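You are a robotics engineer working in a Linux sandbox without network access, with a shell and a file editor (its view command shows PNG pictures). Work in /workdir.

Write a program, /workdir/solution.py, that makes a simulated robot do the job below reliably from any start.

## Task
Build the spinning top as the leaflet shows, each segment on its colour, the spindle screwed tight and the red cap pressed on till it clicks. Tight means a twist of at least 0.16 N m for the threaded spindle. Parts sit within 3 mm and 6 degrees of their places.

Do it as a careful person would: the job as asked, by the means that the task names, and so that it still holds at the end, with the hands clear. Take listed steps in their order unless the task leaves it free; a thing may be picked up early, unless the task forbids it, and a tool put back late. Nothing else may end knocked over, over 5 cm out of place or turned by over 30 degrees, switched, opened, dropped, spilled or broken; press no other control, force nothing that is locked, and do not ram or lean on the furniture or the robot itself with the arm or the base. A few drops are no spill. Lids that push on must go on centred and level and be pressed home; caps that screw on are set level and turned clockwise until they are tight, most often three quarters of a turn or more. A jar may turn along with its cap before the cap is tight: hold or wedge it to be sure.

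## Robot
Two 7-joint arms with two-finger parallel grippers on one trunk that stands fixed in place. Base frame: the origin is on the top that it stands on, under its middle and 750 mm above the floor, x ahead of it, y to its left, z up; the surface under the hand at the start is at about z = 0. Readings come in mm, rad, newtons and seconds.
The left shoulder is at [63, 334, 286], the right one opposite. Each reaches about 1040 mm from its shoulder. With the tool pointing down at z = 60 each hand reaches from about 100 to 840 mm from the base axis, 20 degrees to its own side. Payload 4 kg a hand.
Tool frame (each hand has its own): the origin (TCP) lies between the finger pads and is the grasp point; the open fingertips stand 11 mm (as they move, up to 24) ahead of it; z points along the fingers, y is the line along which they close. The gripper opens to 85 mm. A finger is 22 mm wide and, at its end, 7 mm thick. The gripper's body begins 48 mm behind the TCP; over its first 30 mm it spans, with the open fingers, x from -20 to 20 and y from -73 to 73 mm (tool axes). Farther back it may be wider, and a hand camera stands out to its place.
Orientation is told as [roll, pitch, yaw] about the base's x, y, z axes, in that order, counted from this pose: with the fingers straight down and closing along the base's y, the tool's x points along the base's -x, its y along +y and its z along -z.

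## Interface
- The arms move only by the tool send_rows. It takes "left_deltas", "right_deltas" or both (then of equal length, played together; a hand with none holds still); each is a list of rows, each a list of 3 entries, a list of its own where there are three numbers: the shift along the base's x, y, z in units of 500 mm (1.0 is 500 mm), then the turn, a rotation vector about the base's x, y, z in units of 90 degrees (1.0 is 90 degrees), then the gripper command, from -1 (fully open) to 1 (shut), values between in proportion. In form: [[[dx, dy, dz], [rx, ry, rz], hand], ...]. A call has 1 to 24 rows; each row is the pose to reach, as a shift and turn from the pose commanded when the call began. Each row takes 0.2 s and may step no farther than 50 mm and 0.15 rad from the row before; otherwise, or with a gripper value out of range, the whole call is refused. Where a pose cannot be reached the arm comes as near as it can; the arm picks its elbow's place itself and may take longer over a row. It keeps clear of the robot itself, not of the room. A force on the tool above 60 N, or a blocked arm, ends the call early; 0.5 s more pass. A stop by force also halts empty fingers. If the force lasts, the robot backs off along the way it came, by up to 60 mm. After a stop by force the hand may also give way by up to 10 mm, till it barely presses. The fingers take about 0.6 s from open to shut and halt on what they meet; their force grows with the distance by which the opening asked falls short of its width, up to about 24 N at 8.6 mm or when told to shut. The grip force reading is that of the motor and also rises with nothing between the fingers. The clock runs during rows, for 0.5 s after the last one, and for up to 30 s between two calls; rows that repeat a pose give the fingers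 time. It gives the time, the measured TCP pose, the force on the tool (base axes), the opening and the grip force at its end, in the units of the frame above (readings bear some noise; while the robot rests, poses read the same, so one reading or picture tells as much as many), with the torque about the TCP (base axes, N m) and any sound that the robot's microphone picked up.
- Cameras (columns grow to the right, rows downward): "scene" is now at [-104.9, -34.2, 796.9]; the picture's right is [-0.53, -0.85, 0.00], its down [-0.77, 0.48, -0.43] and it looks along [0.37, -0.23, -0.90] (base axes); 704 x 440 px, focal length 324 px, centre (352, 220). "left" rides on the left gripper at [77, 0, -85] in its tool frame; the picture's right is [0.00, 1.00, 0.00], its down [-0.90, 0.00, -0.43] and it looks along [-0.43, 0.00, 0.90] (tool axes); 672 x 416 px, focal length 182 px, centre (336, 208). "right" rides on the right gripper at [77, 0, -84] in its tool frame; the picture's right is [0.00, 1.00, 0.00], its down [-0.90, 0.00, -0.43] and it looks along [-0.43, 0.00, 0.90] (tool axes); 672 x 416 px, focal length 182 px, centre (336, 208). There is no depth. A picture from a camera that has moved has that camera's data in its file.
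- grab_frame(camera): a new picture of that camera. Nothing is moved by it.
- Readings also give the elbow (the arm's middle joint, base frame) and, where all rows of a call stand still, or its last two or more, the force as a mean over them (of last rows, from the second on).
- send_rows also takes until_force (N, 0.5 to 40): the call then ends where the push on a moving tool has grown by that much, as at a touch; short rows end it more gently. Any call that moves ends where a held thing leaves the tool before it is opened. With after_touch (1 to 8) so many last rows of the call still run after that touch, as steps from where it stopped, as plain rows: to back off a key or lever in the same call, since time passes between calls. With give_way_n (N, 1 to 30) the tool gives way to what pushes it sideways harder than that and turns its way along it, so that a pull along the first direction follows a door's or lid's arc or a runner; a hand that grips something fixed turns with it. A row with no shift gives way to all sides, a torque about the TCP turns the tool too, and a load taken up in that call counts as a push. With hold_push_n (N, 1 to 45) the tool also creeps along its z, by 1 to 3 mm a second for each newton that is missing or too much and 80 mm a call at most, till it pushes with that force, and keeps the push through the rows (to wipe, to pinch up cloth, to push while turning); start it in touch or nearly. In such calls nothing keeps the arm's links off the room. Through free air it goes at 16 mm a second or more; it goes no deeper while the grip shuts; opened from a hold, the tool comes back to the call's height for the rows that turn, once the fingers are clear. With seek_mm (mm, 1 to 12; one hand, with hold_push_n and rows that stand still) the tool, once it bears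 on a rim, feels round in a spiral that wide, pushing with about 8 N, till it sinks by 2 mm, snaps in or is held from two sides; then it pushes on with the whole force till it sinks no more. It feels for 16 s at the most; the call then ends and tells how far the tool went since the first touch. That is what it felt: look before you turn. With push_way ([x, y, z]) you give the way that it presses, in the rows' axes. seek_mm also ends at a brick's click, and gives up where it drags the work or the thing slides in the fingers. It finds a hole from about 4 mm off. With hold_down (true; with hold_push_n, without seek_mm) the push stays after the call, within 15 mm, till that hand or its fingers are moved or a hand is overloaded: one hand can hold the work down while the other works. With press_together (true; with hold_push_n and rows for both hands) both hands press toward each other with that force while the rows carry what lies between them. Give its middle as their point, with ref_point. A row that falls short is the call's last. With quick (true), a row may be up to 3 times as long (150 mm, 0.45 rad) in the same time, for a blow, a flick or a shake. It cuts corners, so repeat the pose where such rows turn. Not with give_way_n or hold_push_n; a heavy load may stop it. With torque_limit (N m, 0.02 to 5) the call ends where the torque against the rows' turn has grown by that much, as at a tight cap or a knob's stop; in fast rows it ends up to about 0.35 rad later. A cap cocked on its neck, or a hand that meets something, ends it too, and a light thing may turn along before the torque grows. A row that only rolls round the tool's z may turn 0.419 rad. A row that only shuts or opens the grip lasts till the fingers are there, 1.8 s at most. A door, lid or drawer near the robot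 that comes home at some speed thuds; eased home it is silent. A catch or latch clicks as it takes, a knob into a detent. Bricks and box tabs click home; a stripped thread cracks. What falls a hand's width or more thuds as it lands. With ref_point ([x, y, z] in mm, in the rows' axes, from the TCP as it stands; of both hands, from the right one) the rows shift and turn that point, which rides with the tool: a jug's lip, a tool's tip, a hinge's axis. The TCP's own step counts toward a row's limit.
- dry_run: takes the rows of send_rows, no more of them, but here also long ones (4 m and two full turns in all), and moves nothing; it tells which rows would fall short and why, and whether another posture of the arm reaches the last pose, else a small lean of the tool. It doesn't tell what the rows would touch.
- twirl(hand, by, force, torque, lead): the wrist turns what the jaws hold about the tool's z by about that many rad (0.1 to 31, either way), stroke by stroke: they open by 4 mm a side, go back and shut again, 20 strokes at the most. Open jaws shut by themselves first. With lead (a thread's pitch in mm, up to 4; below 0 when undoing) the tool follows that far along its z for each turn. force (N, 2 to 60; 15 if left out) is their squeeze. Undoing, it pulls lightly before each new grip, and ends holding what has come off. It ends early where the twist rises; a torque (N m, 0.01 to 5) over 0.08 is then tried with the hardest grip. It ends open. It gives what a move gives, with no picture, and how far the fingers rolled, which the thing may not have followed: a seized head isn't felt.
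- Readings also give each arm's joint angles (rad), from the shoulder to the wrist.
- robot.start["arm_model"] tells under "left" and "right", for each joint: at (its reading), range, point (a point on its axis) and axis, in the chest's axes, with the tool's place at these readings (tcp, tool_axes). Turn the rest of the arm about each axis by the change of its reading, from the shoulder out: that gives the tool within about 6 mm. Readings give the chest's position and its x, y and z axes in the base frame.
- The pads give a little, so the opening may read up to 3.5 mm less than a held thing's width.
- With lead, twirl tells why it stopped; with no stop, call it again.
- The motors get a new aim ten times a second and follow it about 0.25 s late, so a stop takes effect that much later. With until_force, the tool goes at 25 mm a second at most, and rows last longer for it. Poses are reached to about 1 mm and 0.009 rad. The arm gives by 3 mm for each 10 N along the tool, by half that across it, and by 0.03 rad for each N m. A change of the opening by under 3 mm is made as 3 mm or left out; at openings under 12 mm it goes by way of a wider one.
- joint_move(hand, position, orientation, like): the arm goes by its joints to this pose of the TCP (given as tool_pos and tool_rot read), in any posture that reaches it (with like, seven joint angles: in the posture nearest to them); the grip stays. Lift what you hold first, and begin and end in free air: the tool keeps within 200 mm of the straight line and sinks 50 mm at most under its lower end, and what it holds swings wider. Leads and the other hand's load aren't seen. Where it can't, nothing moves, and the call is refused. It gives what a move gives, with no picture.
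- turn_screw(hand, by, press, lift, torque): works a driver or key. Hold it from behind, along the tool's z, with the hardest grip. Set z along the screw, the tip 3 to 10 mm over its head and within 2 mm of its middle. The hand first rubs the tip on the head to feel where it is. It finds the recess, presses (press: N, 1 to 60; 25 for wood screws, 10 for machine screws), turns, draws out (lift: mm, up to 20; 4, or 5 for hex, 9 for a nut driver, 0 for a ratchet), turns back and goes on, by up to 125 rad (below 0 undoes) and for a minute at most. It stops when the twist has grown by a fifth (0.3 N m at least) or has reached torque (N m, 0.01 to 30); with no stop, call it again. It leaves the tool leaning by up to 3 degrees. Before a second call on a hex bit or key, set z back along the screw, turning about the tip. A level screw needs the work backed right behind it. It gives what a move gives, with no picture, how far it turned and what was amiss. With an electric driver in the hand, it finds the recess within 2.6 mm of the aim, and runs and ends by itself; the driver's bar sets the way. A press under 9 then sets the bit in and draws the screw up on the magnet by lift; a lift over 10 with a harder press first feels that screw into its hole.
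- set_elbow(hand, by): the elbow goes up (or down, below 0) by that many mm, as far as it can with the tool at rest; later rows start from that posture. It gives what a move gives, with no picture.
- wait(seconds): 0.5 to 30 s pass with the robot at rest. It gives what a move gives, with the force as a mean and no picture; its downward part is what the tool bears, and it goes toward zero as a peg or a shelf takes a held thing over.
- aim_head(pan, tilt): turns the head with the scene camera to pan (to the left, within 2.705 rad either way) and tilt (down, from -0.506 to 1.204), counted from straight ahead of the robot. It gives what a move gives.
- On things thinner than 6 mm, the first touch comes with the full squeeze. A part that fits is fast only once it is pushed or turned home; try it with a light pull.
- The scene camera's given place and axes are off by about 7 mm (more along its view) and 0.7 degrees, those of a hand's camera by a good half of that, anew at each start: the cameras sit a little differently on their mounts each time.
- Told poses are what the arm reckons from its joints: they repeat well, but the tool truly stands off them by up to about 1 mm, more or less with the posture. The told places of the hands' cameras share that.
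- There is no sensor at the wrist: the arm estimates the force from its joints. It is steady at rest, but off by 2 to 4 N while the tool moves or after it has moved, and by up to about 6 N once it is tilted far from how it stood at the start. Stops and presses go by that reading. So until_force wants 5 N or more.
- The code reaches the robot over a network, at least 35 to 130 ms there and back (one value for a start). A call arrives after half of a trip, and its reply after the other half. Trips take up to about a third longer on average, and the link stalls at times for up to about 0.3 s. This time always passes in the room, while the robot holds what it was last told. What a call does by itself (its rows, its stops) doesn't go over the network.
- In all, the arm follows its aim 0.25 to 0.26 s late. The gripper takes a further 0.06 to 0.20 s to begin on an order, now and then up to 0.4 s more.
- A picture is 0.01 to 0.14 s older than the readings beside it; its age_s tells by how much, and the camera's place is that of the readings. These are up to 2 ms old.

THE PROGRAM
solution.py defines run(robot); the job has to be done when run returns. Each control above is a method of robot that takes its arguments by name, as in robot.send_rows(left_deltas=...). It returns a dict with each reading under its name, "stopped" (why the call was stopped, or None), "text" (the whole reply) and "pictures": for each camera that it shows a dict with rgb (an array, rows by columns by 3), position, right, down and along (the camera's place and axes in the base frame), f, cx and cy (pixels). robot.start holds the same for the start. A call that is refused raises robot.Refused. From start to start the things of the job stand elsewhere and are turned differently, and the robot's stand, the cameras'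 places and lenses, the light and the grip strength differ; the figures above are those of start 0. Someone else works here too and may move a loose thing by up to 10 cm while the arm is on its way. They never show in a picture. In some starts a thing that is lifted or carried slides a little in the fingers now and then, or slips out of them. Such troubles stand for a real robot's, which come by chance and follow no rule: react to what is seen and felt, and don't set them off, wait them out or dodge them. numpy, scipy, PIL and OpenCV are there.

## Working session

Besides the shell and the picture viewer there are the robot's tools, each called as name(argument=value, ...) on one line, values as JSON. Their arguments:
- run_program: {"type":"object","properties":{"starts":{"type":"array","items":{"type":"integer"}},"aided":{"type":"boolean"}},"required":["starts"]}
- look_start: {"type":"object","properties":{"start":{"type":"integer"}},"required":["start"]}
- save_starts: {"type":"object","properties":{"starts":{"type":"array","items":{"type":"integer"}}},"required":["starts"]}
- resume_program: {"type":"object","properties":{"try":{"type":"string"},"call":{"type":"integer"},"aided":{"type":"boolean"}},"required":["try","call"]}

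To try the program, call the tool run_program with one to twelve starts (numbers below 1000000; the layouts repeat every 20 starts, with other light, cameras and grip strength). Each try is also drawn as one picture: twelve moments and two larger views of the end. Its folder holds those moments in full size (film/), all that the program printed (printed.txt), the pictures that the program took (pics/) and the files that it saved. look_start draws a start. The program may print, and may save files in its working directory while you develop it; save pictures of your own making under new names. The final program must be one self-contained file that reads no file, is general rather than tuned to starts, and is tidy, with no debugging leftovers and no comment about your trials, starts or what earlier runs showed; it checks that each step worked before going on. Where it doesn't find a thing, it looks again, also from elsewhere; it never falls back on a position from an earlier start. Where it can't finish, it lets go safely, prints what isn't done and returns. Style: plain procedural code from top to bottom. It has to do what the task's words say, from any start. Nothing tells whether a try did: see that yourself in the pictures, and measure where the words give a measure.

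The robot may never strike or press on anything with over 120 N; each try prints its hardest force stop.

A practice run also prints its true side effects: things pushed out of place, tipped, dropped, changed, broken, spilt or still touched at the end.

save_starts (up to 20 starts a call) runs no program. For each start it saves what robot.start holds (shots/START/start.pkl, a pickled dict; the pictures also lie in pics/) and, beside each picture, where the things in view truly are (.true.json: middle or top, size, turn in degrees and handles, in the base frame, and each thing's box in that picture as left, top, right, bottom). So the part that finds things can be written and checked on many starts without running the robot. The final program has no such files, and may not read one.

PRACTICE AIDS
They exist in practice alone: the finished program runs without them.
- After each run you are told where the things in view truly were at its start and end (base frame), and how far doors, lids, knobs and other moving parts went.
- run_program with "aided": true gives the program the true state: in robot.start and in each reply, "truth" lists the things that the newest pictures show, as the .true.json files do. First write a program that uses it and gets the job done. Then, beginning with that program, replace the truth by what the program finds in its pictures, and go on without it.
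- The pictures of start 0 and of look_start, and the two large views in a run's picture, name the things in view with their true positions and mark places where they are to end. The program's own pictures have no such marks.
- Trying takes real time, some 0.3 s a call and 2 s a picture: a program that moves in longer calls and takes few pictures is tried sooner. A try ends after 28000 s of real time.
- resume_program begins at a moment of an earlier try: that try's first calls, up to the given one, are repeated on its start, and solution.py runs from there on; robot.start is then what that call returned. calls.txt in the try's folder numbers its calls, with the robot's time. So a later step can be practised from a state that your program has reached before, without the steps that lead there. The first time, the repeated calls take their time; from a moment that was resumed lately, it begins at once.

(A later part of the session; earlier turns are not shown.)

```bash
cd /workdir && cat src/b_vision.py
```

```text
# ---------------------------------------------------------------- pictures

# Hue ranges in the plane of log(R/G), log(B/G), with the mat's colour at the origin.
HUES = {"red": (-11, 22), "orange": (-48, -11), "yellow": (-95, -48), "green": (-155, -110), "blue": (85, 150)}
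# Weights of R, G and B under which a thing is brighter than what lies round it.
CONTRAST = {"red": (0.3, -1, 0), "orange": (0.3, 0, -1), "yellow": (0.3, 0, -1), "blue": (-1, 0, 0.3),
            "green": (-0.7, 0.4, -0.7), "grey": (0.8, -1.6, 1.0), "white": (0.6, 0, 0.4)}


def told_frame(picture):
    return frame(picture["position"], np.stack([picture[k] for k in ("right", "down", "along")], 1))


def view_of(picture, camera):
    """A picture with its camera's frame and the robot's pose at that moment."""
    told = told_frame(picture)
    view = {"rgb": picture["rgb"].astype(np.float32), "told": told, "f": picture["f"], "camera": camera,
            "centre": np.array([picture["cx"], picture["cy"]]) - 0.5,
            "arms": [c for hand in HANDS if hand != camera for c in arm_capsules(hand)], "fingers": []}
    if camera in HANDS:
        view["tool"] = told @ job["tool in camera"][camera]
        view["arms"] += arm_capsules(camera)[:2]
        half = job["reading"][camera + "_grip_width"] / 2
        tip = fingertip(2 * half)
        for s in (-1, 1):
            pad = box((-11, 11), (s * half, s * (half + 8)), (tip - 38, tip))
            link = box((-14, 14), (s * (half + 4), s * (half + 24)), (tip - 60, tip - 36))
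            root = box((-20, 20), (s * 8, s * 73), (-78, -70))
            view["fingers"] += [pad, np.vstack([link, box((-8, 8), (s * (half + 10),), (tip - 12,))]),
                                np.vstack([link, root])]
        view["fingers"] = [apply(view["tool"], p) for p in view["fingers"] + [lathe((38, -48), (38, -78))]]
    return mounted(view, job["mount"][camera])


def mounted(view, mount):
    """The view with its camera's mounting error put right."""
    return dict(view, eye=view["told"] @ frame(mount[:3], turn_by(mount[3:6])))


def project(view, points):
    local = (np.asarray(points, float) - view["eye"][:3, 3]) @ view["eye"][:3, :3]
    return view["centre"] + view["f"] * local[..., :2] / np.maximum(local[..., 2:], 5.0)


def on_plane(view, pixels, z):
    """Where the pixels' rays meet the level plane at z; far away for rays that do not."""
    flat = (np.asarray(pixels, float) - view["centre"]) / view["f"]
    rays = np.concatenate([flat, np.ones_like(flat[..., :1])], -1) @ view["eye"][:3, :3].T
    eye = view["eye"][:3, 3]
    return eye + rays * (z - eye[2]) / np.minimum(rays[..., 2:], -1e-3)


def sample(image, pixels, blend=cv2.INTER_LINEAR):
    pixels = pixels.astype(np.float32)
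    return cv2.remap(image, pixels[..., 0], pixels[..., 1], blend, borderMode=cv2.BORDER_CONSTANT)


def paint(view, pieces, size=None, corner=(0, 0)):
    """A mask of convex pieces, of the whole picture or of a window."""
    mask = np.zeros(size or view["rgb"].shape[:2], np.uint8)
    for piece in pieces:
        pixels = np.clip(project(view, piece) - corner, -20000, 20000)
        cv2.fillConvexPoly(mask, cv2.convexHull(np.round(pixels * 8).astype(np.int32)), 1, shift=3)
    return mask


def capsule_points(view, capsule):
    """Points on the part of a capsule that lies before the camera."""
    a, b, radius = capsule
    eye = view["eye"]
    ball = np.vstack([ring(radius, 0, 12), ring(radius, 0, 12)[:, ::-1], ring(radius, 0, 12)[:, (0, 2, 1)]])
    points = (np.linspace(a, b, 8)[:, None] + ball).reshape(-1, 3)
    return points[(points - eye[:3, 3]) @ eye[:3, 2] > 20]


def colours(view):
    """Masks of the colours in a view, all judged against the mat's own colour."""
    if "colours" in view:
        return view["colours"]
    logs = np.log(cv2.GaussianBlur(view["rgb"], (0, 0), 0.8) + 6)
    rows, columns = np.mgrid[:logs.shape[0]:4, :logs.shape[1]:4]
    spots, some = on_plane(view, np.stack([columns, rows], -1), 0.0), logs[::4, ::4]
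    some = some[(np.hypot(spots[..., 0] - 250, spots[..., 1]) < 750) & (some[..., 1] > np.log(45))]
    tint = some[:, (0, 2)] - some[:, 1:2]
    greenness = -tint.sum(1)
    centre = np.median(tint[abs(greenness - np.percentile(greenness, 85)) < 0.03], axis=0)
    for _ in range(3):
        mat = np.linalg.norm(tint - centre, axis=1) < 0.06
        centre = np.median(tint[mat], axis=0)
    light = logs.mean(-1) - np.median(some[mat].mean(1))
    a, b = logs[..., 0] - logs[..., 1] - centre[0], logs[..., 2] - logs[..., 1] - centre[1]
    hue, strength = np.degrees(np.arctan2(b, a)), np.hypot(a, b)
    masks = {name: (hue > low) & (hue <= high) & (light > -1.7) & (strength > (0.22 if name == "green" else 0.36))
             for name, (low, high) in HUES.items()}
    a, b = cv2.GaussianBlur(a, (0, 0), 0.8), cv2.GaussianBlur(b, (0, 0), 0.8)
    plain = (a > -0.03) & (b > 0) & (a + b > 0.125) & (np.hypot(a, b) < 0.36)
    masks["strength"] = strength
    coloured = cv2.dilate(np.uint8(np.any([masks[name] for name in HUES], axis=0)), np.ones((9, 9), np.uint8))
    masks["grey"] = plain & (light > -1.2) & (coloured == 0)
    masks["mat"] = (np.hypot(a, b) < 0.085) & (light > -0.9)
    weight = cv2.GaussianBlur(masks["mat"].astype(np.float32), (0, 0), 20) + 1e-3
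    masks["light"] = light - cv2.GaussianBlur(light * masks["mat"], (0, 0), 20) / weight
    view["colours"] = masks
    return masks


def blobs(mask, least=6):
    """The pixels (column, row) of each patch of a mask."""
    mask = cv2.morphologyEx(mask.astype(np.uint8), cv2.MORPH_CLOSE, np.ones((3, 3), np.uint8))
    count, labels, stats, _ = cv2.connectedComponentsWithStats(mask)
    found = []
    for label in range(1, count):
        left, top, width, height, area = stats[label]
        if area >= least:
            found.append(np.argwhere(labels[top:top + height, left:left + width] == label)[:, ::-1] + (left, top))
    return found


def hidden(view, with_body=True):
    """A mask of what the robot, the leaflet and the stand cover."""
    pieces = [capsule_points(view, capsule) for capsule in view["arms"] + MAST]
    pieces = [piece for piece in pieces if len(piece) > 2] + view["fingers"]
    if "leaflet" in job:
        pieces.append(leaflet_corners(job["leaflet"]))
    if with_body and view["camera"] in job["body"]:
        stand = [box((-58, 58), (-58, 58), (0, 8)), lathe((55, 8), (58, 90), corners=6), lathe((14, 90), (14, job["top"]))]
        pieces += [apply(job["body"][view["camera"]], piece) for piece in stand]
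    return paint(view, pieces) > 0


# ---------------------------------------------------------------- finding things

def find_mat(view):
    """The mat's extent: least x, greatest x, least y, greatest y."""
    xs, ys = np.arange(-400.0, 1000, 10), np.arange(-1100.0, 1100, 10)
    grid = np.stack(np.meshgrid(xs, ys, [0.0], indexing="ij"), -1)[:, :, 0]
    mat = sample(colours(view)["mat"].astype(np.uint8), project(view, grid), cv2.INTER_NEAREST)
    cells = max(blobs(cv2.morphologyEx(mat, cv2.MORPH_OPEN, np.ones((3, 3), np.uint8))), key=len)
    return np.r_[np.percentile(xs[cells[:, 1]], (0.3, 99.7)), np.percentile(ys[cells[:, 0]], (0.3, 99.7))]


def find_leaflet(view):
    """x, y and yaw of the leaflet: its face is bright and plain within its outline."""
    masks = colours(view)
    seen = ~paint(view, [p for p in (capsule_points(view, c) for c in view["arms"]) if len(p) > 2]).astype(bool)
    paper = np.clip(masks["light"], -0.3, 0.4) + 0.4 * masks["grey"] - 0.2 * masks["mat"]
    layers = np.dstack([paper * seen, seen]).astype(np.float32)
    corners = leaflet_corners((0, 0, 0))
    inside, outside = [], []
    for i, count in enumerate((16, 12, 8, 12)):
        a, b = corners[i], corners[(i + 1) % 4]
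        inward = corners[(i + 2) % 4] - b
        inward /= np.linalg.norm(inward)
        edge = a + np.linspace(0.04, 0.96, count)[:, None] * (b - a)
        inside.append(edge + 5 * inward)
        outside.append(edge - 7 * inward)
    rims = np.vstack(inside + outside)
    best = np.array([520.0, 0.0, 0.0])
    for spans, steps in (((260, 480, 0.6), (8, 12, 0.05)), ((10, 14, 0.06), (2, 2, 0.01))):
        xs, ys, yaws = [c + np.arange(-s, s + d / 2, d) for c, s, d in zip(best, spans, steps)]
        shifts = np.stack(np.meshgrid(xs, ys, [0.0]), -1).reshape(-1, 3)
        top = -np.inf
        for yaw in yaws:
            values = sample(layers, project(view, shifts[:, None] + rims @ turn_z(yaw).T))
            within, without = np.split(values, 2, axis=1)
            score = ((within[..., 0] - without[..., 0]) * within[..., 1] * without[..., 1]).mean(1)
            if score.max() > top:
                top, best = score.max(), np.r_[shifts[score.argmax(), :2], yaw]
    return best if top > 0.15 else None


def find_body(view):
    """The body's frame from its three colour patches; its x points to the red one."""
    free = ~hidden(view, with_body=False)
    spots = [[on_plane(view, blob.mean(0), FLOOR_Z) for blob in blobs(colours(view)[colour] & free)]
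             for colour in SEGMENTS]
    best, least = None, 9.0
    for trio in ((r, y, b) for r in spots[0] for y in spots[1] if np.linalg.norm(r - y) < 80 for b in spots[2]):
        centre = np.mean(trio, axis=0)
        spokes = np.array([turn_z(-i * 2 * PI / 3) @ (spot - centre) for i, spot in enumerate(trio)])
        yaw = bearing(spokes.mean(0))
        misfit = np.linalg.norm(spokes - turn_z(yaw) @ (33.0, 0, 0), axis=1).max()
        if misfit < least:
            best, least = frame(centre * (1, 1, 0), turn_z(yaw)), misfit
    return best


def searchable(view, spots, near, within):
    """Whether spots lie on the mat, close enough to the camera, and near a given point."""
    low_x, high_x, low_y, high_y = job["mat"]
    x, y, eye = spots[..., 0], spots[..., 1], view["eye"][:3, 3]
    reach = np.inf if view["camera"] == "scene" else min(1.6 * eye[2], 480.0)
    good = (low_x < x) & (x < high_x) & (low_y < y) & (y < high_y) & (np.hypot(x - eye[0], y - eye[1]) < reach)
    local = (spots - np.r_[job["leaflet"][:2], 0]) @ turn_z(job["leaflet"][2])
    good &= (local[..., 0] < 5 - LEAFLET_DEPTH / 2) | (abs(local[..., 1]) > LEAFLET_WIDTH / 2 + 10)
    return good if near is None else good & (np.hypot(x - near[0], y - near[1]) < within)


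def find_lid(view, near, within):
    """Where the clear lid may stand, told by its boss: a pale ring round a dark hole."""
    limits = job["mat"] if near is None else np.repeat(near[:2], 2) + np.array([-1, 1, -1, 1]) * (within + 30)
    grid = np.stack(np.meshgrid(np.arange(*limits[:2], 1.5), np.arange(*limits[2:], 1.5), [36.0]), -1)[:, :, 0]
    pixels, light = project(view, grid), np.clip(colours(view)["light"], -1, 0.6)
    free = (sample(np.uint8(~view["hidden"]), pixels, cv2.INTER_NEAREST) > 0) & searchable(view, grid, near, within)
    plan = sample(light, pixels)
    x, y = np.meshgrid(np.arange(-16, 17) * 1.5, np.arange(-16, 17) * 1.5)

    def sectors(inner, outer, count):
        band = (np.hypot(x, y) >= inner) & (np.hypot(x, y) <= outer)
        kernels = [np.float32(band & (np.floor(np.arctan2(y, x) / (2 * PI) % 1 * count) == k)) for k in range(count)]
        return np.sort([cv2.filter2D(plan, -1, kernel / kernel.sum()) for kernel in kernels], axis=0)

    boss = sectors(7, 11, 6)[:3].mean(0)
    score = np.minimum(boss - sectors(0, 3, 1)[0], boss - sectors(17, 22, 6)[2]) * free
    found = []
    for i, j in np.argwhere((score > 0.11) & (score == cv2.dilate(score, np.ones((15, 15), np.uint8)))):
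        shades = sample(light, project(view, grid[i, j] + ring(13.3, 0, 72))[None])[0]
        yaw = np.angle(shades @ np.exp(6j * np.arange(72) * 2 * PI / 72)) / 6
        found.append((min(0.3 + 1.3 * score[i, j], 0.95), frame(grid[i, j] * (1, 1, 0), turn_z(yaw))))
    return sorted(found, key=lambda f: -f[0])


def match_blob(view, name, blob, covered):
    """For each way to rest, the frame in which a part covers a blob best, as (share of overlap, frame)."""
    pieces, centre = SHAPE[name], blob.mean(0)
    spot = on_plane(view, centre, np.vstack(pieces)[:, 2].mean())
    reach = int(np.abs(project(view, spot + box((-50, 50), (-50, 50), (-20, 50))) - centre).max().clip(0, 200)) + 4
    corner, size = np.round(centre).astype(int) - reach, (2 * reach, 2 * reach)
    window = cv2.warpAffine(np.uint8(~covered), np.float32([[1, 0, -corner[0]], [0, 1, -corner[1]]]), size)
    shown = np.zeros(size, np.uint8)
    if name in ("ballast", "sleeve", "cap"):
        cv2.fillConvexPoly(shown, cv2.convexHull((blob - corner).astype(np.int32)), 1)
    else:
        within = blob[(np.abs(blob - corner - reach + 0.5) < reach).all(1)] - corner
        shown[within[:, 1], within[:, 0]] = 1
    shown &= window
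    if not shown.any():
        return []
    centre = np.argwhere(shown).mean(0)[::-1] + corner

    def overlap(yaw, lean):
        place = resting(name, 0, 0, yaw, lean)
        height = apply(place, np.vstack(pieces)).mean(0)
        place[:2, 3] = (on_plane(view, centre, height[2]) - height)[:2]
        for _ in range(3):
            drawn = paint(view, [apply(place, piece) for piece in pieces], size, corner)
            moments = cv2.moments(drawn & window, True)
            if not moments["m00"]:
                return 0.0, place
            at = np.array([moments["m10"], moments["m01"]]) / moments["m00"] + corner
            place[:2, 3] += (on_plane(view, centre, height[2]) - on_plane(view, at, height[2]))[:2]
        share = (drawn & shown).sum() / ((drawn & window) | shown).sum() - 0.06 * (lean != RESTS[name][0])
        return share * min(1.0, 0.4 + 0.8 * moments["m00"] / drawn.sum()), place

    matches = []
    for lean in RESTS[name][:1 if name == "cap" and len(blob) < 300 else 2]:
        yaws = np.arange(0, 2 * PI, 0.2) if lean or name in SEGMENTS else [0.0]
        yaw = max(yaws, key=lambda y: overlap(y, lean)[0])
        matches.append(max((overlap(yaw + d, lean) for d in (0, -0.05, 0.05, -0.1, 0.1)), key=lambda m: m[0]))
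    return matches


def find_part(view, name, near=None, within=150.0):
    """Where a loose part may rest on the mat, as (share of overlap, frame), the best first."""
    if "hidden" not in view:
        view["hidden"] = hidden(view)
    if name == "lid":
        return find_lid(view, near, within)
    masks, covered = colours(view), view["hidden"]
    mask = masks[COLOUR[name]]
    if name in ("sleeve", "cap"):
        mask = masks["red"] | masks["orange"]
    pieces, found = SHAPE[name], []
    for blob in blobs(mask & ~covered):
        if COLOUR[name] in HUES:
            strength = masks["strength"][blob[:, 1], blob[:, 0]]
            blob = blob[strength > 0.45 * np.percentile(strength, 80)]
        spot = on_plane(view, blob.mean(0), np.vstack(pieces)[:, 2].mean())
        if not searchable(view, spot, near, within):
            continue
        area = paint(view, [apply(resting(name, spot[0], spot[1], 0, RESTS[name][0]), p) for p in pieces]).sum()
        if area < 20 or not 0.25 < len(blob) / area < 2.2 or masks[COLOUR[name]][blob[:, 1], blob[:, 0]].mean() < 0.4:
            continue
        trust = 1 - 0.5 * (name == "ballast") * (masks["light"][blob[:, 1], blob[:, 0]] > 0.3).mean()
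        found += [(trust * share, place) for share, place in match_blob(view, name, blob, covered) if trust * share > 0.35]
    return sorted(found, key=lambda f: -f[0])


# ---------------------------------------------------------------- fitting outlines

def edge_samples(view, features):
    """Points along the visible outlines of features, each (points, colour weights, kind).

    A "solid" hides the outlines of the other solids and is brighter than its ground, a "face" is
    brighter than its ground, a "patch" too but need not be convex, and a "line" is a thin bright one.
    """
    pixels = [project(view, points).astype(np.float32) for points, _, _ in features]
    loops = [np.arange(len(p)) if f[2] == "patch" else cv2.convexHull(p, returnPoints=False)[:, 0]
             for p, f in zip(pixels, features)]
    if "screen" not in view:
        view["screen"] = cv2.dilate(paint(view, view["fingers"]), np.ones((5, 5), np.uint8))
    samples, first = [], np.cumsum([0] + [len(p) for p in pixels])
    for k, (loop, (_, weights, kind)) in enumerate(zip(loops, features)):
        corners = pixels[k][loop]
        sides = np.roll(corners, -1, 0) - corners
        lengths = np.linalg.norm(sides, axis=1) + 1e-9
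        ends = np.r_[0, np.cumsum(lengths)]
        run = np.arange(0, min(ends[-1], 2000), 1.5)
        i = np.searchsorted(ends, run, side="right") - 1
        share = (run - ends[i]) / lengths[i]
        spots = corners[i] + share[:, None] * sides[i]
        normals = sides[i, ::-1] * (1, -1) / lengths[i, None] * np.sign(cv2.contourArea(corners, True))
        keep = (lengths[i] < 8) | (np.minimum(share, 1 - share) * lengths[i] > 2)
        keep &= sample(1 - view["screen"], spots[None], cv2.INTER_NEAREST)[0] > 0
        for j, other in enumerate(features):
            if j != k and kind == other[2] == "solid":
                keep &= np.array([cv2.pointPolygonTest(pixels[j][loops[j]], (float(u), float(v)), True) < -1.5
                                  for u, v in spots])
        if keep.any():
            samples.append((first[k] + loop[i][keep], first[k] + np.roll(loop, -1)[i][keep], share[keep],
                            spots[keep], normals[keep], weights, kind))
    return samples


def seek_edges(view, spots, normals, weights, kind, reach):
    """The nearest strong edge across each spot: how far off it is, and whether there is one."""
    steps = np.arange(-reach - 1.5, reach + 1.51, 0.25)
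    across = spots[:, None] + steps[:, None] * normals[:, None]
    tangent = (normals[:, ::-1] * (1, -1))[:, None]
    profile = sum(sample(view["rgb"], across + k * tangent, cv2.INTER_CUBIC) for k in (-0.8, 0, 0.8)) @ weights / 3
    if kind == "line":
        response = profile[:, 6:-6] - (profile[:, :-12] + profile[:, 12:]) / 2
    else:
        response = profile[:, 3:-9] - profile[:, 9:-3]
    peak, rows = response.argmax(1), np.arange(len(spots))
    inner = np.clip(peak, 1, response.shape[1] - 2)
    before, top, after = (response[rows, inner + d] for d in (-1, 0, 1))
    offset = steps[6 + inner] + 0.125 * np.clip((before - after) / np.minimum(before - 2 * top + after, -1e-6), -2, 2)
    return offset, (peak == inner) & (top > max(3.5, 0.25 * np.percentile(top, 75)))


def fit(model, spread, reaches=(5, 3, 2, 1.5, 1.5)):
    """Finds the change of a model's numbers that lays its outlines on the edges in its views.

    model(change) gives a list of (view, features); spread is how far each number is thought to be
    off, 0 holding it. Each outline may also swell or shrink a little, as blur makes it.
    Returns the change and the share of the outlines that lies on an edge.
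    """
    spread = np.asarray(spread, float)
    free, change = np.flatnonzero(spread), np.zeros(len(spread))

    def pixels(numbers):
        return np.vstack([project(view, points) for view, features in model(numbers) for points, _, _ in features])

    for reach in reaches:
        parts, start, total = [], 0, 0
        for view, features in model(change):
            for a, b, share, spots, normals, weights, kind in edge_samples(view, features):
                offset, good = seek_edges(view, spots, normals, np.array(weights, np.float32), kind, reach)
                edges, outline = spots + offset[:, None] * normals, np.full(len(good), len(parts))
                parts.append([v[good] for v in (start + a, start + b, share, edges, normals, outline)])
                total += len(good)
            start += sum(len(points) for points, _, _ in features)
        if sum(len(part[0]) for part in parts) < 12:
            return change, 0.0
        a, b, share, edges, normals, outline = (np.concatenate(v) for v in zip(*parts))

        def misses(numbers):
            at = pixels(numbers)
            return ((at[a] + share[:, None] * (at[b] - at[a]) - edges) * normals).sum(1)

        miss = misses(change)
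        slopes = [(misses(change + np.eye(len(spread))[k] * spread * 0.01) - miss) / 0.01 for k in free]
        slopes = np.stack(slopes + [0.25 * (outline == k) for k in range(len(parts))], 1)
        step, so_far = np.zeros(slopes.shape[1]), np.r_[change[free] / spread[free], np.zeros(len(parts))]
        for scale in (reach, reach / 2, reach / 3, reach / 4, reach / 4):
            weight = 1 / (1 + ((miss + slopes @ step) / scale) ** 2) ** 2
            step = -np.linalg.solve((slopes.T * weight) @ slopes + np.eye(len(step)), (slopes.T * weight) @ miss + so_far)
        change[free] += step[:len(free)] * spread[free]
    return change, (np.abs(miss + slopes @ step) < 0.7).sum() / total


def part_features(name, place):
    """The outlines that show where a part is."""
    weights = CONTRAST[COLOUR[name]]
    if name == "lid":
        features = [(ring(14.2, 36, 6), weights, "face"), (ring(5.3, 36), (-0.4, -0.3, -0.3), "face")]
    elif name == "ballast":
        features = [(ring(21.7, 5.8), weights, "solid"), (SHAPE[name][1], weights, "solid"),
                    (ring(4.9, 25.7), (-0.4, -0.3, -0.3), "face")]
    else:
        features = [(piece, weights, "solid") for piece in SHAPE[name]]
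    return [(apply(place, points), weights, kind) for points, weights, kind in features]


def fit_part(views, name, place, spread, reaches=(5, 3, 2, 1.5, 1.5)):
    """Refines a part's frame; spread is for its shift and turn along the base's axes."""
    change, quality = fit(lambda c: [(view, part_features(name, nudge(place, c))) for view in views], spread, reaches)
    return nudge(place, change), quality


def body_features(body, bare=SEGMENTS):
    """The body's rim and those of its patches that are still bare."""
    features = [(apply(body, ring(RIM_RADIUS, RIM_Z, 6)), (0.5, 0, 0.5), "line")]
    weights = {"red": (1, -1, 0), "yellow": (0.5, 0.5, -1), "blue": (-1, 0, 1)}
    return features + [(apply(body, patch_points(i)), weights[colour], "patch")
                       for i, colour in enumerate(SEGMENTS) if colour in bare]


def fit_mount(views, body):
    """A hand camera's mounting error and the body's frame, from views of the body from several sides."""
    def model(change):
        features = body_features(nudge(body, change[6:]))
        return [(mounted(view, change[:6]), features) for view in views]

    change, quality = fit(model, (4, 4, 4, 0.01, 0.01, 0.01, 10, 10, 0.4, 0, 0, 0.1), (8, 5, 3, 2, 1.5, 1.5))
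    return change[:6], nudge(body, change[6:]), quality
```

```bash
cd /workdir && cat src/c_plan.py
```

```text
# ---------------------------------------------------------------- planning
# A pose is x, y, z, heading, pitch. The camera rides behind the heading, and with a pitch
# above 0 the hand leans forward over its fingers, so that the camera is on its upper side.

UPPER_ARM, FOREARM, WRIST = 420.8, 314.3, 309.5
CAMERA_OFFSET = 77.0
HEADINGS = np.arange(24) * PI / 12


def pose_frame(pose):
    return frame(pose[:3], turn_z(pose[3]) @ turn_y(pose[4]) @ FINGERS_DOWN)


def pose_of(tool):
    heading = bearing(tool[:3, 1]) - PI / 2
    fingers = turn_z(-heading) @ tool[:3, 2]
    return np.r_[tool[:3, 3], heading, np.arctan2(-fingers[0], -fingers[2])]


def pose_now(hand):
    return pose_of(tool_frame(hand))


def raised(pose, by):
    return pose + (0, 0, by, 0, 0)


def shoulder(hand):
    return np.array([63.0, 334.0 * SIDE[hand], 286.0])


def station(hand, outward, radius, z):
    """A pose round the arm's own base, so far to its own side, with the camera facing the base."""
    around = SIDE[hand] * outward
    return np.r_[shoulder(hand)[:2] + radius * np.array([np.cos(around), np.sin(around)]), z, around + PI, 0.0]


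def home(hand):
    """Where a hand waits: to its own side, as far as the wall allows."""
    room = job["mat"][3] - 170 - shoulder("left")[1] if hand == "left" else np.inf
    return station(hand, np.arcsin(np.clip(room / 290, -0.15, 0.7)), 290.0, 380.0)


def other(hand):
    return HANDS[1 - HANDS.index(hand)]


def postures(hand, poses):
    """Joint angles that reach poses with the elbow up, and where elbow and wrist then are."""
    tools = np.array([pose_frame(pose) for pose in poses])
    wrist = tools[:, :3, 3] - WRIST * tools[:, :3, 2]
    span = wrist - shoulder(hand)
    length, around = np.linalg.norm(span, axis=1), bearing(span.T)
    bend = np.arccos(np.clip((length ** 2 - UPPER_ARM ** 2 - FOREARM ** 2) / (2 * UPPER_ARM * FOREARM), -1, 1))
    lean = np.arccos(span[:, 2] / length) - np.arctan2(FOREARM * np.sin(bend), UPPER_ARM + FOREARM * np.cos(bend))
    forearm = Rotation.from_euler("ZY", np.c_[around, lean + bend]).as_matrix()
    m = forearm.transpose(0, 2, 1) @ tools[:, :3, :3]
    angles = np.c_[-SIDE[hand] * around, lean, np.zeros(len(tools)), bend,
                   SIDE[hand] * np.arctan2(m[:, 1, 2], m[:, 0, 2]), np.arccos(np.clip(m[:, 2, 2], -1, 1)),
                   wrap(PI + SIDE[hand] * np.arctan2(m[:, 2, 1], -m[:, 2, 0]))]
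    return angles, wrist - FOREARM * forearm[:, :, 2], wrist


def joint_room(angles):
    """How far the joints stay from their ends and from folding the wrist straight."""
    return np.min([2.8 - abs(angles[:, 0]), 2.5 - angles[:, 3], angles[:, 3] - 0.45, 2.2 - abs(angles[:, 4]),
                   angles[:, 5] - 0.15, 1.92 - angles[:, 5], 2.8 - abs(angles[:, 6])], axis=0)


def hand_balls(opening):
    """The hand as balls (x, y, z, radius) in the tool frame; the pads come first."""
    half, tip = opening / 2, fingertip(opening)
    pads = np.c_[box((-11, 0, 11), (-half - 7, -half, half, half + 7), (tip, tip - 12, tip - 25)), np.zeros(36)]
    links = [(0, s * y, z, r) for s in (-1, 1) for y, z, r in (
        (half + 13, tip - 40, 15), (half + 22, tip - 54, 13), (45 + half / 2.1, -55, 14),
        (54 + half / 5, -80, 14), (20, -70, 25))]
    rest = [(0, 0, z, 46) for z in range(-95, -340, -35)]
    rest += [(80, -12, -97, 28), (80, 12, -97, 28), (50, 0, -120, 28), (55, -25, -175, 34), (55, 25, -175, 34)]
    return np.vstack([pads, links, rest])


def gap_to_cylinder(points, centre, radius, top):
    out = np.linalg.norm(points[..., :2] - centre[:2], axis=-1) - radius
    over = points[..., 2] - top
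    return np.hypot(np.maximum(out, 0), np.maximum(over, 0)) + np.minimum(np.maximum(out, over), 0)


def footprint(name, place):
    """Upright cylinders (centre, radius, top) that hold a loose part."""
    if name in SEGMENTS:
        return [(apply(place, (0, y, 0)), r, 21) for y, r in ((-26, 16), (0, 24), (26, 16))]
    if name == "spindle" and lean_of(place) > 1:
        return [(apply(place, (0, 0, z)), r, top) for z, r, top in ((7, 16, 28), (30, 12, 16), (54, 12, 12))]
    points = apply(place, np.vstack(SHAPE[name]))
    centre = middle_of(name, place)
    return [(centre, np.linalg.norm((points - centre)[:, :2], axis=1).max(), points[:, 2].max())]


def gap_to_room(points, skip=()):
    """Distance of points from the walls, the leaflet, the top on its stand and the loose parts."""
    _, front, right, left = job["mat"]
    gaps = [front - 20 - points[..., 0], left - 20 - points[..., 1],
            np.maximum(points[..., 1] - right, points[..., 2] - 220)]
    x, y, yaw = job["leaflet"]
    local = (points - (x, y, 0)) @ turn_z(yaw)
    slope = np.arctan2(LEAFLET_HEIGHT, LEAFLET_DEPTH)
    face = local[..., 2] * np.cos(slope) - (local[..., 0] + LEAFLET_DEPTH / 2) * np.sin(slope)
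    gaps.append(np.max([face, abs(local[..., 1]) - LEAFLET_WIDTH / 2, local[..., 2] - LEAFLET_HEIGHT,
                        -local[..., 0] - LEAFLET_DEPTH / 2], axis=0) - 10)
    cylinders = [c for name, place in job["things"].items() if name not in skip for c in footprint(name, place)]
    gaps += [gap_to_cylinder(points, centre, radius + 4, top) for centre, radius, top in cylinders]
    if "body" not in skip:
        body = job["body"]["scene"]
        local = (points - body[:3, 3]) @ body[:3, :3]
        gaps += [np.maximum(abs(local[..., :2]).max(-1) - 60, local[..., 2] - 13),
                 gap_to_cylinder(points, body[:3, 3], 58, 88), gap_to_cylinder(points, body[:3, 3], 15, job["top"])]
    return np.min(gaps, axis=0)


def gap_to_robot(points, capsules):
    return np.min([distance_to_line(points, a, b) - radius for a, b, radius in capsules], axis=0)


def clearance(hand, poses, opening, skip=(), load=None):
    """For each pose: the least gap round the hand and its load, and the arm's joint angles."""
    tools = np.array([pose_frame(pose) for pose in poses])
    balls = hand_balls(opening)
    if load is not None:
        balls = np.vstack([np.c_[load, np.zeros(len(load))], balls])
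    points = np.einsum("nij,kj->nki", tools[:, :3, :3], balls[:, :3]) + tools[:, None, :3, 3]
    others = job["parked"][other(hand)] + MAST
    own = [(shoulder(hand) * (1, 1, 0), shoulder(hand), 52)]
    gaps = np.minimum(gap_to_room(points, skip), gap_to_robot(points, others + own))
    over_table = np.where(balls[:, 3] > 0, points[..., 2] - 4, np.where(points[..., 2] > -1.5, np.inf, -1))
    gaps = (np.minimum(gaps, over_table) - balls[:, 3]).min(1)
    angles, elbow, wrist = postures(hand, poses)
    links = np.concatenate([np.linspace(elbow, wrist, 6, axis=1),
                            np.linspace(0.6 * elbow + 0.4 * shoulder(hand), elbow, 3, axis=1)], axis=1)
    return np.minimum(gaps, np.minimum(gap_to_robot(links, others) - 35, gap_to_room(links) - 60).min(1)), angles


def pose_costs(hand, poses, opening, skip=(), load=None):
    """How awkward each pose is; infinite where it cannot be taken."""
    gaps, angles = clearance(hand, poses, opening, skip, load)
    room = joint_room(angles)
    cost = 3 * np.clip(1 - gaps / 30, 0, 1) ** 2 + 2 * np.clip(1 - room / 0.35, 0, 1) ** 2 + 0.2 * angles[:, 4] ** 2
    return np.where((gaps > 0) & (room > 0), cost, np.inf)


def column_costs(hand, poses, opening, skip=(), load=None, heights=(0, 30, 70)):
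    """The same for coming straight down into each pose."""
    return np.max([pose_costs(hand, raised(np.array(poses), by), opening, skip, load) for by in heights], axis=0)


def steps_between(a, b, pivot=None):
    """Poses in small steps from a to b: straight, or swinging round a pivot."""
    count = int(np.ceil(max(np.linalg.norm(b[:3] - a[:3]) / (30 if pivot is None else 24),
                            np.linalg.norm(b[3:] - a[3:]) / 0.11, 1e-9)))
    poses = np.linspace(a, b, count + 1)[1:]
    if pivot is not None:
        spoke_a, spoke_b, share = (a[:2] - pivot[:2]), (b[:2] - pivot[:2]), np.arange(1, count + 1) / count
        angle = bearing(spoke_a) + share * (bearing(spoke_b) - bearing(spoke_a))
        radius = (1 - share) * np.linalg.norm(spoke_a) + share * np.linalg.norm(spoke_b)
        poses[:, :2] = pivot[:2] + radius[:, None] * np.c_[np.cos(angle), np.sin(angle)]
    return poses


def routes(hand, start, goal, opening, skip=(), load=None):
    """Clear ways from pose to pose (up, across, down), the lowest and shortest first."""
    ends, end_angles = clearance(hand, [start, goal], opening, skip, load)
    least_room = min(0.0, joint_room(end_angles).min()) - 0.02
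    unwinds = SIDE[hand] * (end_angles[0, 6] - end_angles[1, 6] + end_angles[0, 0] - end_angles[1, 0])
    turn = wrap(goal[3] - start[3] - unwinds)
    turns = [unwinds + turn] + [unwinds + turn - np.sign(turn) * 2 * PI] * int(abs(turn) > 1)
    for wanted, height in [(14, z) for z in (0, 110, 160, 220, 290, 370)] + [(2, z) for z in (160, 220, 290)]:
        for turn in turns:
            end = np.r_[goal[:3], start[3] + turn, goal[4]]
            a, b = (np.r_[pose[:2], max(pose[2], height), pose[3:]] for pose in (start, end))
            via = np.r_[320.0, 150.0 * SIDE[hand], max(a[2], b[2]), (a[3] + b[3]) / 2, 0]
            for across in ([steps_between(a, b)], [steps_between(a, b, shoulder(hand))],
                           [steps_between(a, via, shoulder(hand)), steps_between(via, b, shoulder(hand))]):
                path = np.vstack([steps_between(start, a)] + across + [steps_between(b, end)])
                gaps, angles = clearance(hand, path, opening, skip, load)
                if gaps.min() > min(wanted, ends.min() - 1) and joint_room(angles).min() > least_room and \
                        abs(np.diff(np.r_[end_angles[0, 6], angles[:, 6]])).max() < 1:
                    yield path


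# How each part is held: the width between the pads, the height on its axis that they aim at,
# and the height that they stay above while it stands.
GRIP = {colour: (12.0, 15.0, 9.5) for colour in SEGMENTS}
GRIP.update(ballast=(18.0, 19.0, 10.0), lid=(24.6, 30.0, 23.0), spindle=(26.0, 9.0, 3.5),
            sleeve=(22.0, 27.0, 14.0), cap=(26.0, 9.0, 3.0))
GRIP_LYING = {"spindle": (9.2, 33.0, 2.0), "sleeve": (22.0, 19.0, 2.5), "cap": (26.0, 8.0, 2.5)}
SPARE = 16.0
HOVER = 14.0


def lies(place):
    return lean_of(place) > 0.8


def grip_of(name, place):
    return (GRIP_LYING if lies(place) else GRIP)[name]


def grasp_pose(name, place, turn, pitch):
    """The pose that holds a part, with the heading turned so much from the part's own."""
    width, aim, floor = grip_of(name, place)
    heading = bearing(place[:3, 1]) - PI / 2 + turn
    fingers = turn_z(heading) @ turn_y(pitch) @ -UP
    point = apply(place, (0, 0, aim))
    floor += 0 if lies(place) else place[2, 3]
    depth = min((point[2] - floor - 11 * abs(np.sin(pitch))) / np.cos(pitch), 16.0)
    return np.r_[point + fingers * (depth - fingertip(width)), heading, pitch]


def load_points(name, held):
    """Points on a held part, in the tool frame."""
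    return apply(held, np.vstack([piece[::3] if len(piece) > 12 else piece for piece in SHAPE[name]]))


def seat_frames(hand, name):
    """The frames that a part may have on the top, at height 0."""
    body = job["body"][hand]
    if name in SEGMENTS:
        return [body @ frame(axes=turn_z(SEGMENTS.index(name) * 2 * PI / 3)) @ frame((SEGMENT_SEAT, 0, 0))]
    return [body @ frame(axes=turn_z(turn)) for turn in (HEADINGS[::4] if name == "lid" else HEADINGS)]


# The height of each part's underside when it is home.
SEAT_Z = dict({colour: 64.0 for colour in SEGMENTS}, ballast=55.0, lid=68.0, spindle=104.0, sleeve=120.0, cap=158.0)


def easy_seats(hand, name, held):
    """A part's seats that a hand holding it so can come down on, as (cost, frame), the easiest first."""
    seats = [frame(UP * SEAT_Z[name]) @ seat for seat in seat_frames(hand, name)]
    poses = np.array([pose_of(seat @ np.linalg.inv(held)) for seat in seats])
    rise = job["top"] + HOVER - SEAT_Z[name]
    costs = column_costs(hand, poses, GRIP[name][0] + SPARE, ("body", name), heights=(0, rise))
    costs = costs + 0.05 * abs(postures(hand, poses)[0][:, 6])
    if name == "spindle":
        swings = [pose_costs(hand, poses + (0, 0, 0, swing, 0), 45, ("body", name)) for swing in (-2, -1, 1, 2)]
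        costs = costs + np.minimum(swings, 6).sum(0)
    return [(costs[i], seats[i]) for i in np.argsort(costs) if np.isfinite(costs[i])]


def grasp_options(name, place, onward=False):
    """Ways to take a part as (cost, hand, turn, pitch, purpose), the best first.

    A part is taken to "fit" it, to "stand" it up, or to "move" it to where it is easier to take;
    onward leaves out the last.
    """
    if lies(place):
        lean = lean_of(place)
        ways = [(0, p, "stand") for p in lean - np.radians((30, 35, 40, 45, 50))]
        ways += [(PI, p, "stand") for p in np.radians((50, 55, 60, 65, 70)) - lean]
        if name == "sleeve":
            ways += [(turn + PI, pitch, purpose) for turn, pitch, purpose in ways]
        ways += [(turn, p, "move") for turn in (0, PI) for p in np.radians((-30, -15, 0, 15, 30, 45, 60))]
    else:
        turns = HEADINGS[2::4] - PI / 6 if name == "lid" else HEADINGS
        exact = [side + d for side in (0, PI) for d in (0, -0.3, 0.3)] if name in SEGMENTS else turns
        ways = [(turn, 0.0, "fit") for turn in exact]
        ways += [(turn, p, "move") for turn in turns for p in np.radians((-30, -20, -10, 0, 10, 20, 30, 38))]
    ways = [way for way in ways if not (onward and way[2] == "move")]
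    poses = np.array([grasp_pose(name, place, turn, pitch) for turn, pitch, _ in ways])
    options = []
    for hand in job["hands"]:
        costs = column_costs(hand, poses, grip_of(name, place)[0] + SPARE, (name,))
        costs += np.linalg.norm(poses[:, :2] - shoulder(hand)[:2], axis=1) / 800
        seat_cost = None
        for cost, pose, (turn, pitch, purpose) in zip(costs, poses, ways):
            if not np.isfinite(cost):
                continue
            if purpose == "fit":
                if seat_cost is None or name in SEGMENTS:
                    seats = easy_seats(hand, name, np.linalg.inv(pose_frame(pose)) @ place)
                    seat_cost = seats[0][0] if seats else np.inf
                cost += seat_cost + (abs(np.sin(turn)) * 2 if name in SEGMENTS else 0)
            elif purpose == "move":
                cost += 5 + 3 * pitch ** 2
            if np.isfinite(cost):
                options.append((cost, hand, turn, pitch, purpose))
    return sorted(options, key=lambda option: option[0])


def set_down(name, place):
    """How a part comes to rest that is let go of in this frame just over the table."""
    lean = min(RESTS[name], key=lambda rest: abs(rest - lean_of(place)))
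    yaw = bearing(place[:3, 2]) if lean else bearing(place[:3, 0])
    return resting(name, place[0, 3], place[1, 3], yaw, lean)


def spare_places(hand, name, held, start, pitch, width):
    """Poses that set a held part down on free mat, where it is easy to take next; the best first."""
    xs, ys = np.arange(120.0, 600, 35), np.arange(-630.0, 640, 35)
    spots = np.stack(np.meshgrid(xs, ys, [15.0]), -1).reshape(-1, 3)
    size = np.linalg.norm(np.vstack(SHAPE[name])[:, :2], axis=1).max() + 12
    room = np.minimum(gap_to_room(spots, (name,)), gap_to_robot(spots, MAST) - 60) - size
    away = {side: np.linalg.norm((spots - shoulder(side))[:, :2], axis=1) for side in HANDS}
    costs = 2 * np.clip(1 - room / 70, 0, 1) ** 2 + np.linalg.norm(spots[:, :2] - start[:2], axis=1) / 300
    costs[(room < 12) | (away[hand] < 290) | (away[hand] > 700) | (away[other(hand)] < 200)] = np.inf
    tool, load = pose_frame(np.r_[0, 0, 0, 0, pitch]), load_points(name, held)
    part, pads = apply(tool @ held, np.vstack(SHAPE[name])), apply(tool, hand_balls(width)[:36, :3])
    offset = np.r_[-middle_of(name, tool @ held)[:2], max(-part[:, 2].min(), 1.5 - pads[:, 2].min())]
    options = []
    for index in np.argsort(costs)[:np.isfinite(costs).sum()]:
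        poses = np.array([np.r_[spots[index] * (1, 1, 0) + turn_z(h) @ offset, h, pitch] for h in HEADINGS])
        totals = costs[index] + column_costs(hand, poses, width + SPARE, (name,), load)
        sweep = np.linspace(raised(poses, 60) * (1, 1, 1, 1, 0), raised(poses, 60), 10).reshape(-1, 5)
        totals[joint_room(postures(hand, sweep)[0]).reshape(10, -1).min(0) < 0] = np.inf
        options += [(totals[i], poses[i]) for i in np.argsort(totals)[:8:4] if np.isfinite(totals[i])]
        if len(options) > 80:
            break
    ranked = []
    for cost, pose in sorted(options, key=lambda option: option[0])[:60]:
        if next(routes(hand, start, raised(pose, 40), width, (name,), load), None) is not None:
            nexts = grasp_options(name, set_down(name, pose_frame(pose) @ held), onward=True)
            ranked.append((cost + (nexts[0][0] if nexts else 20), pose))
        if sum(total < cost + 1.5 for total, _ in ranked) >= 3:
            break
    return [pose for _, pose in sorted(ranked, key=lambda option: option[0])]


def release_pitch(place, turn, pitch, purpose):
    """The pitch at which a part is set down again."""
    return pitch - np.sign(pitch) * lean_of(place) if purpose == "stand" else pitch


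def grasp_plans(name, place):
    """The grasp options that the hand can come to and go on from, as (hand, turn, pitch, purpose)."""
    width, failed = grip_of(name, place)[0], set()
    for _, hand, turn, pitch, purpose in grasp_options(name, place):
        kind = (hand, round(pitch, 2), purpose)
        pose = grasp_pose(name, place, turn, pitch)
        if kind in failed or next(routes(hand, pose_now(hand), raised(pose, 70), width + SPARE), None) is None:
            continue
        held = np.linalg.inv(pose_frame(pose)) @ place
        if purpose == "fit" or spare_places(hand, name, held, raised(pose, 40),
                                            release_pitch(place, turn, pitch, purpose), width):
            yield hand, turn, pitch, purpose
        else:
            failed.add(kind)
```

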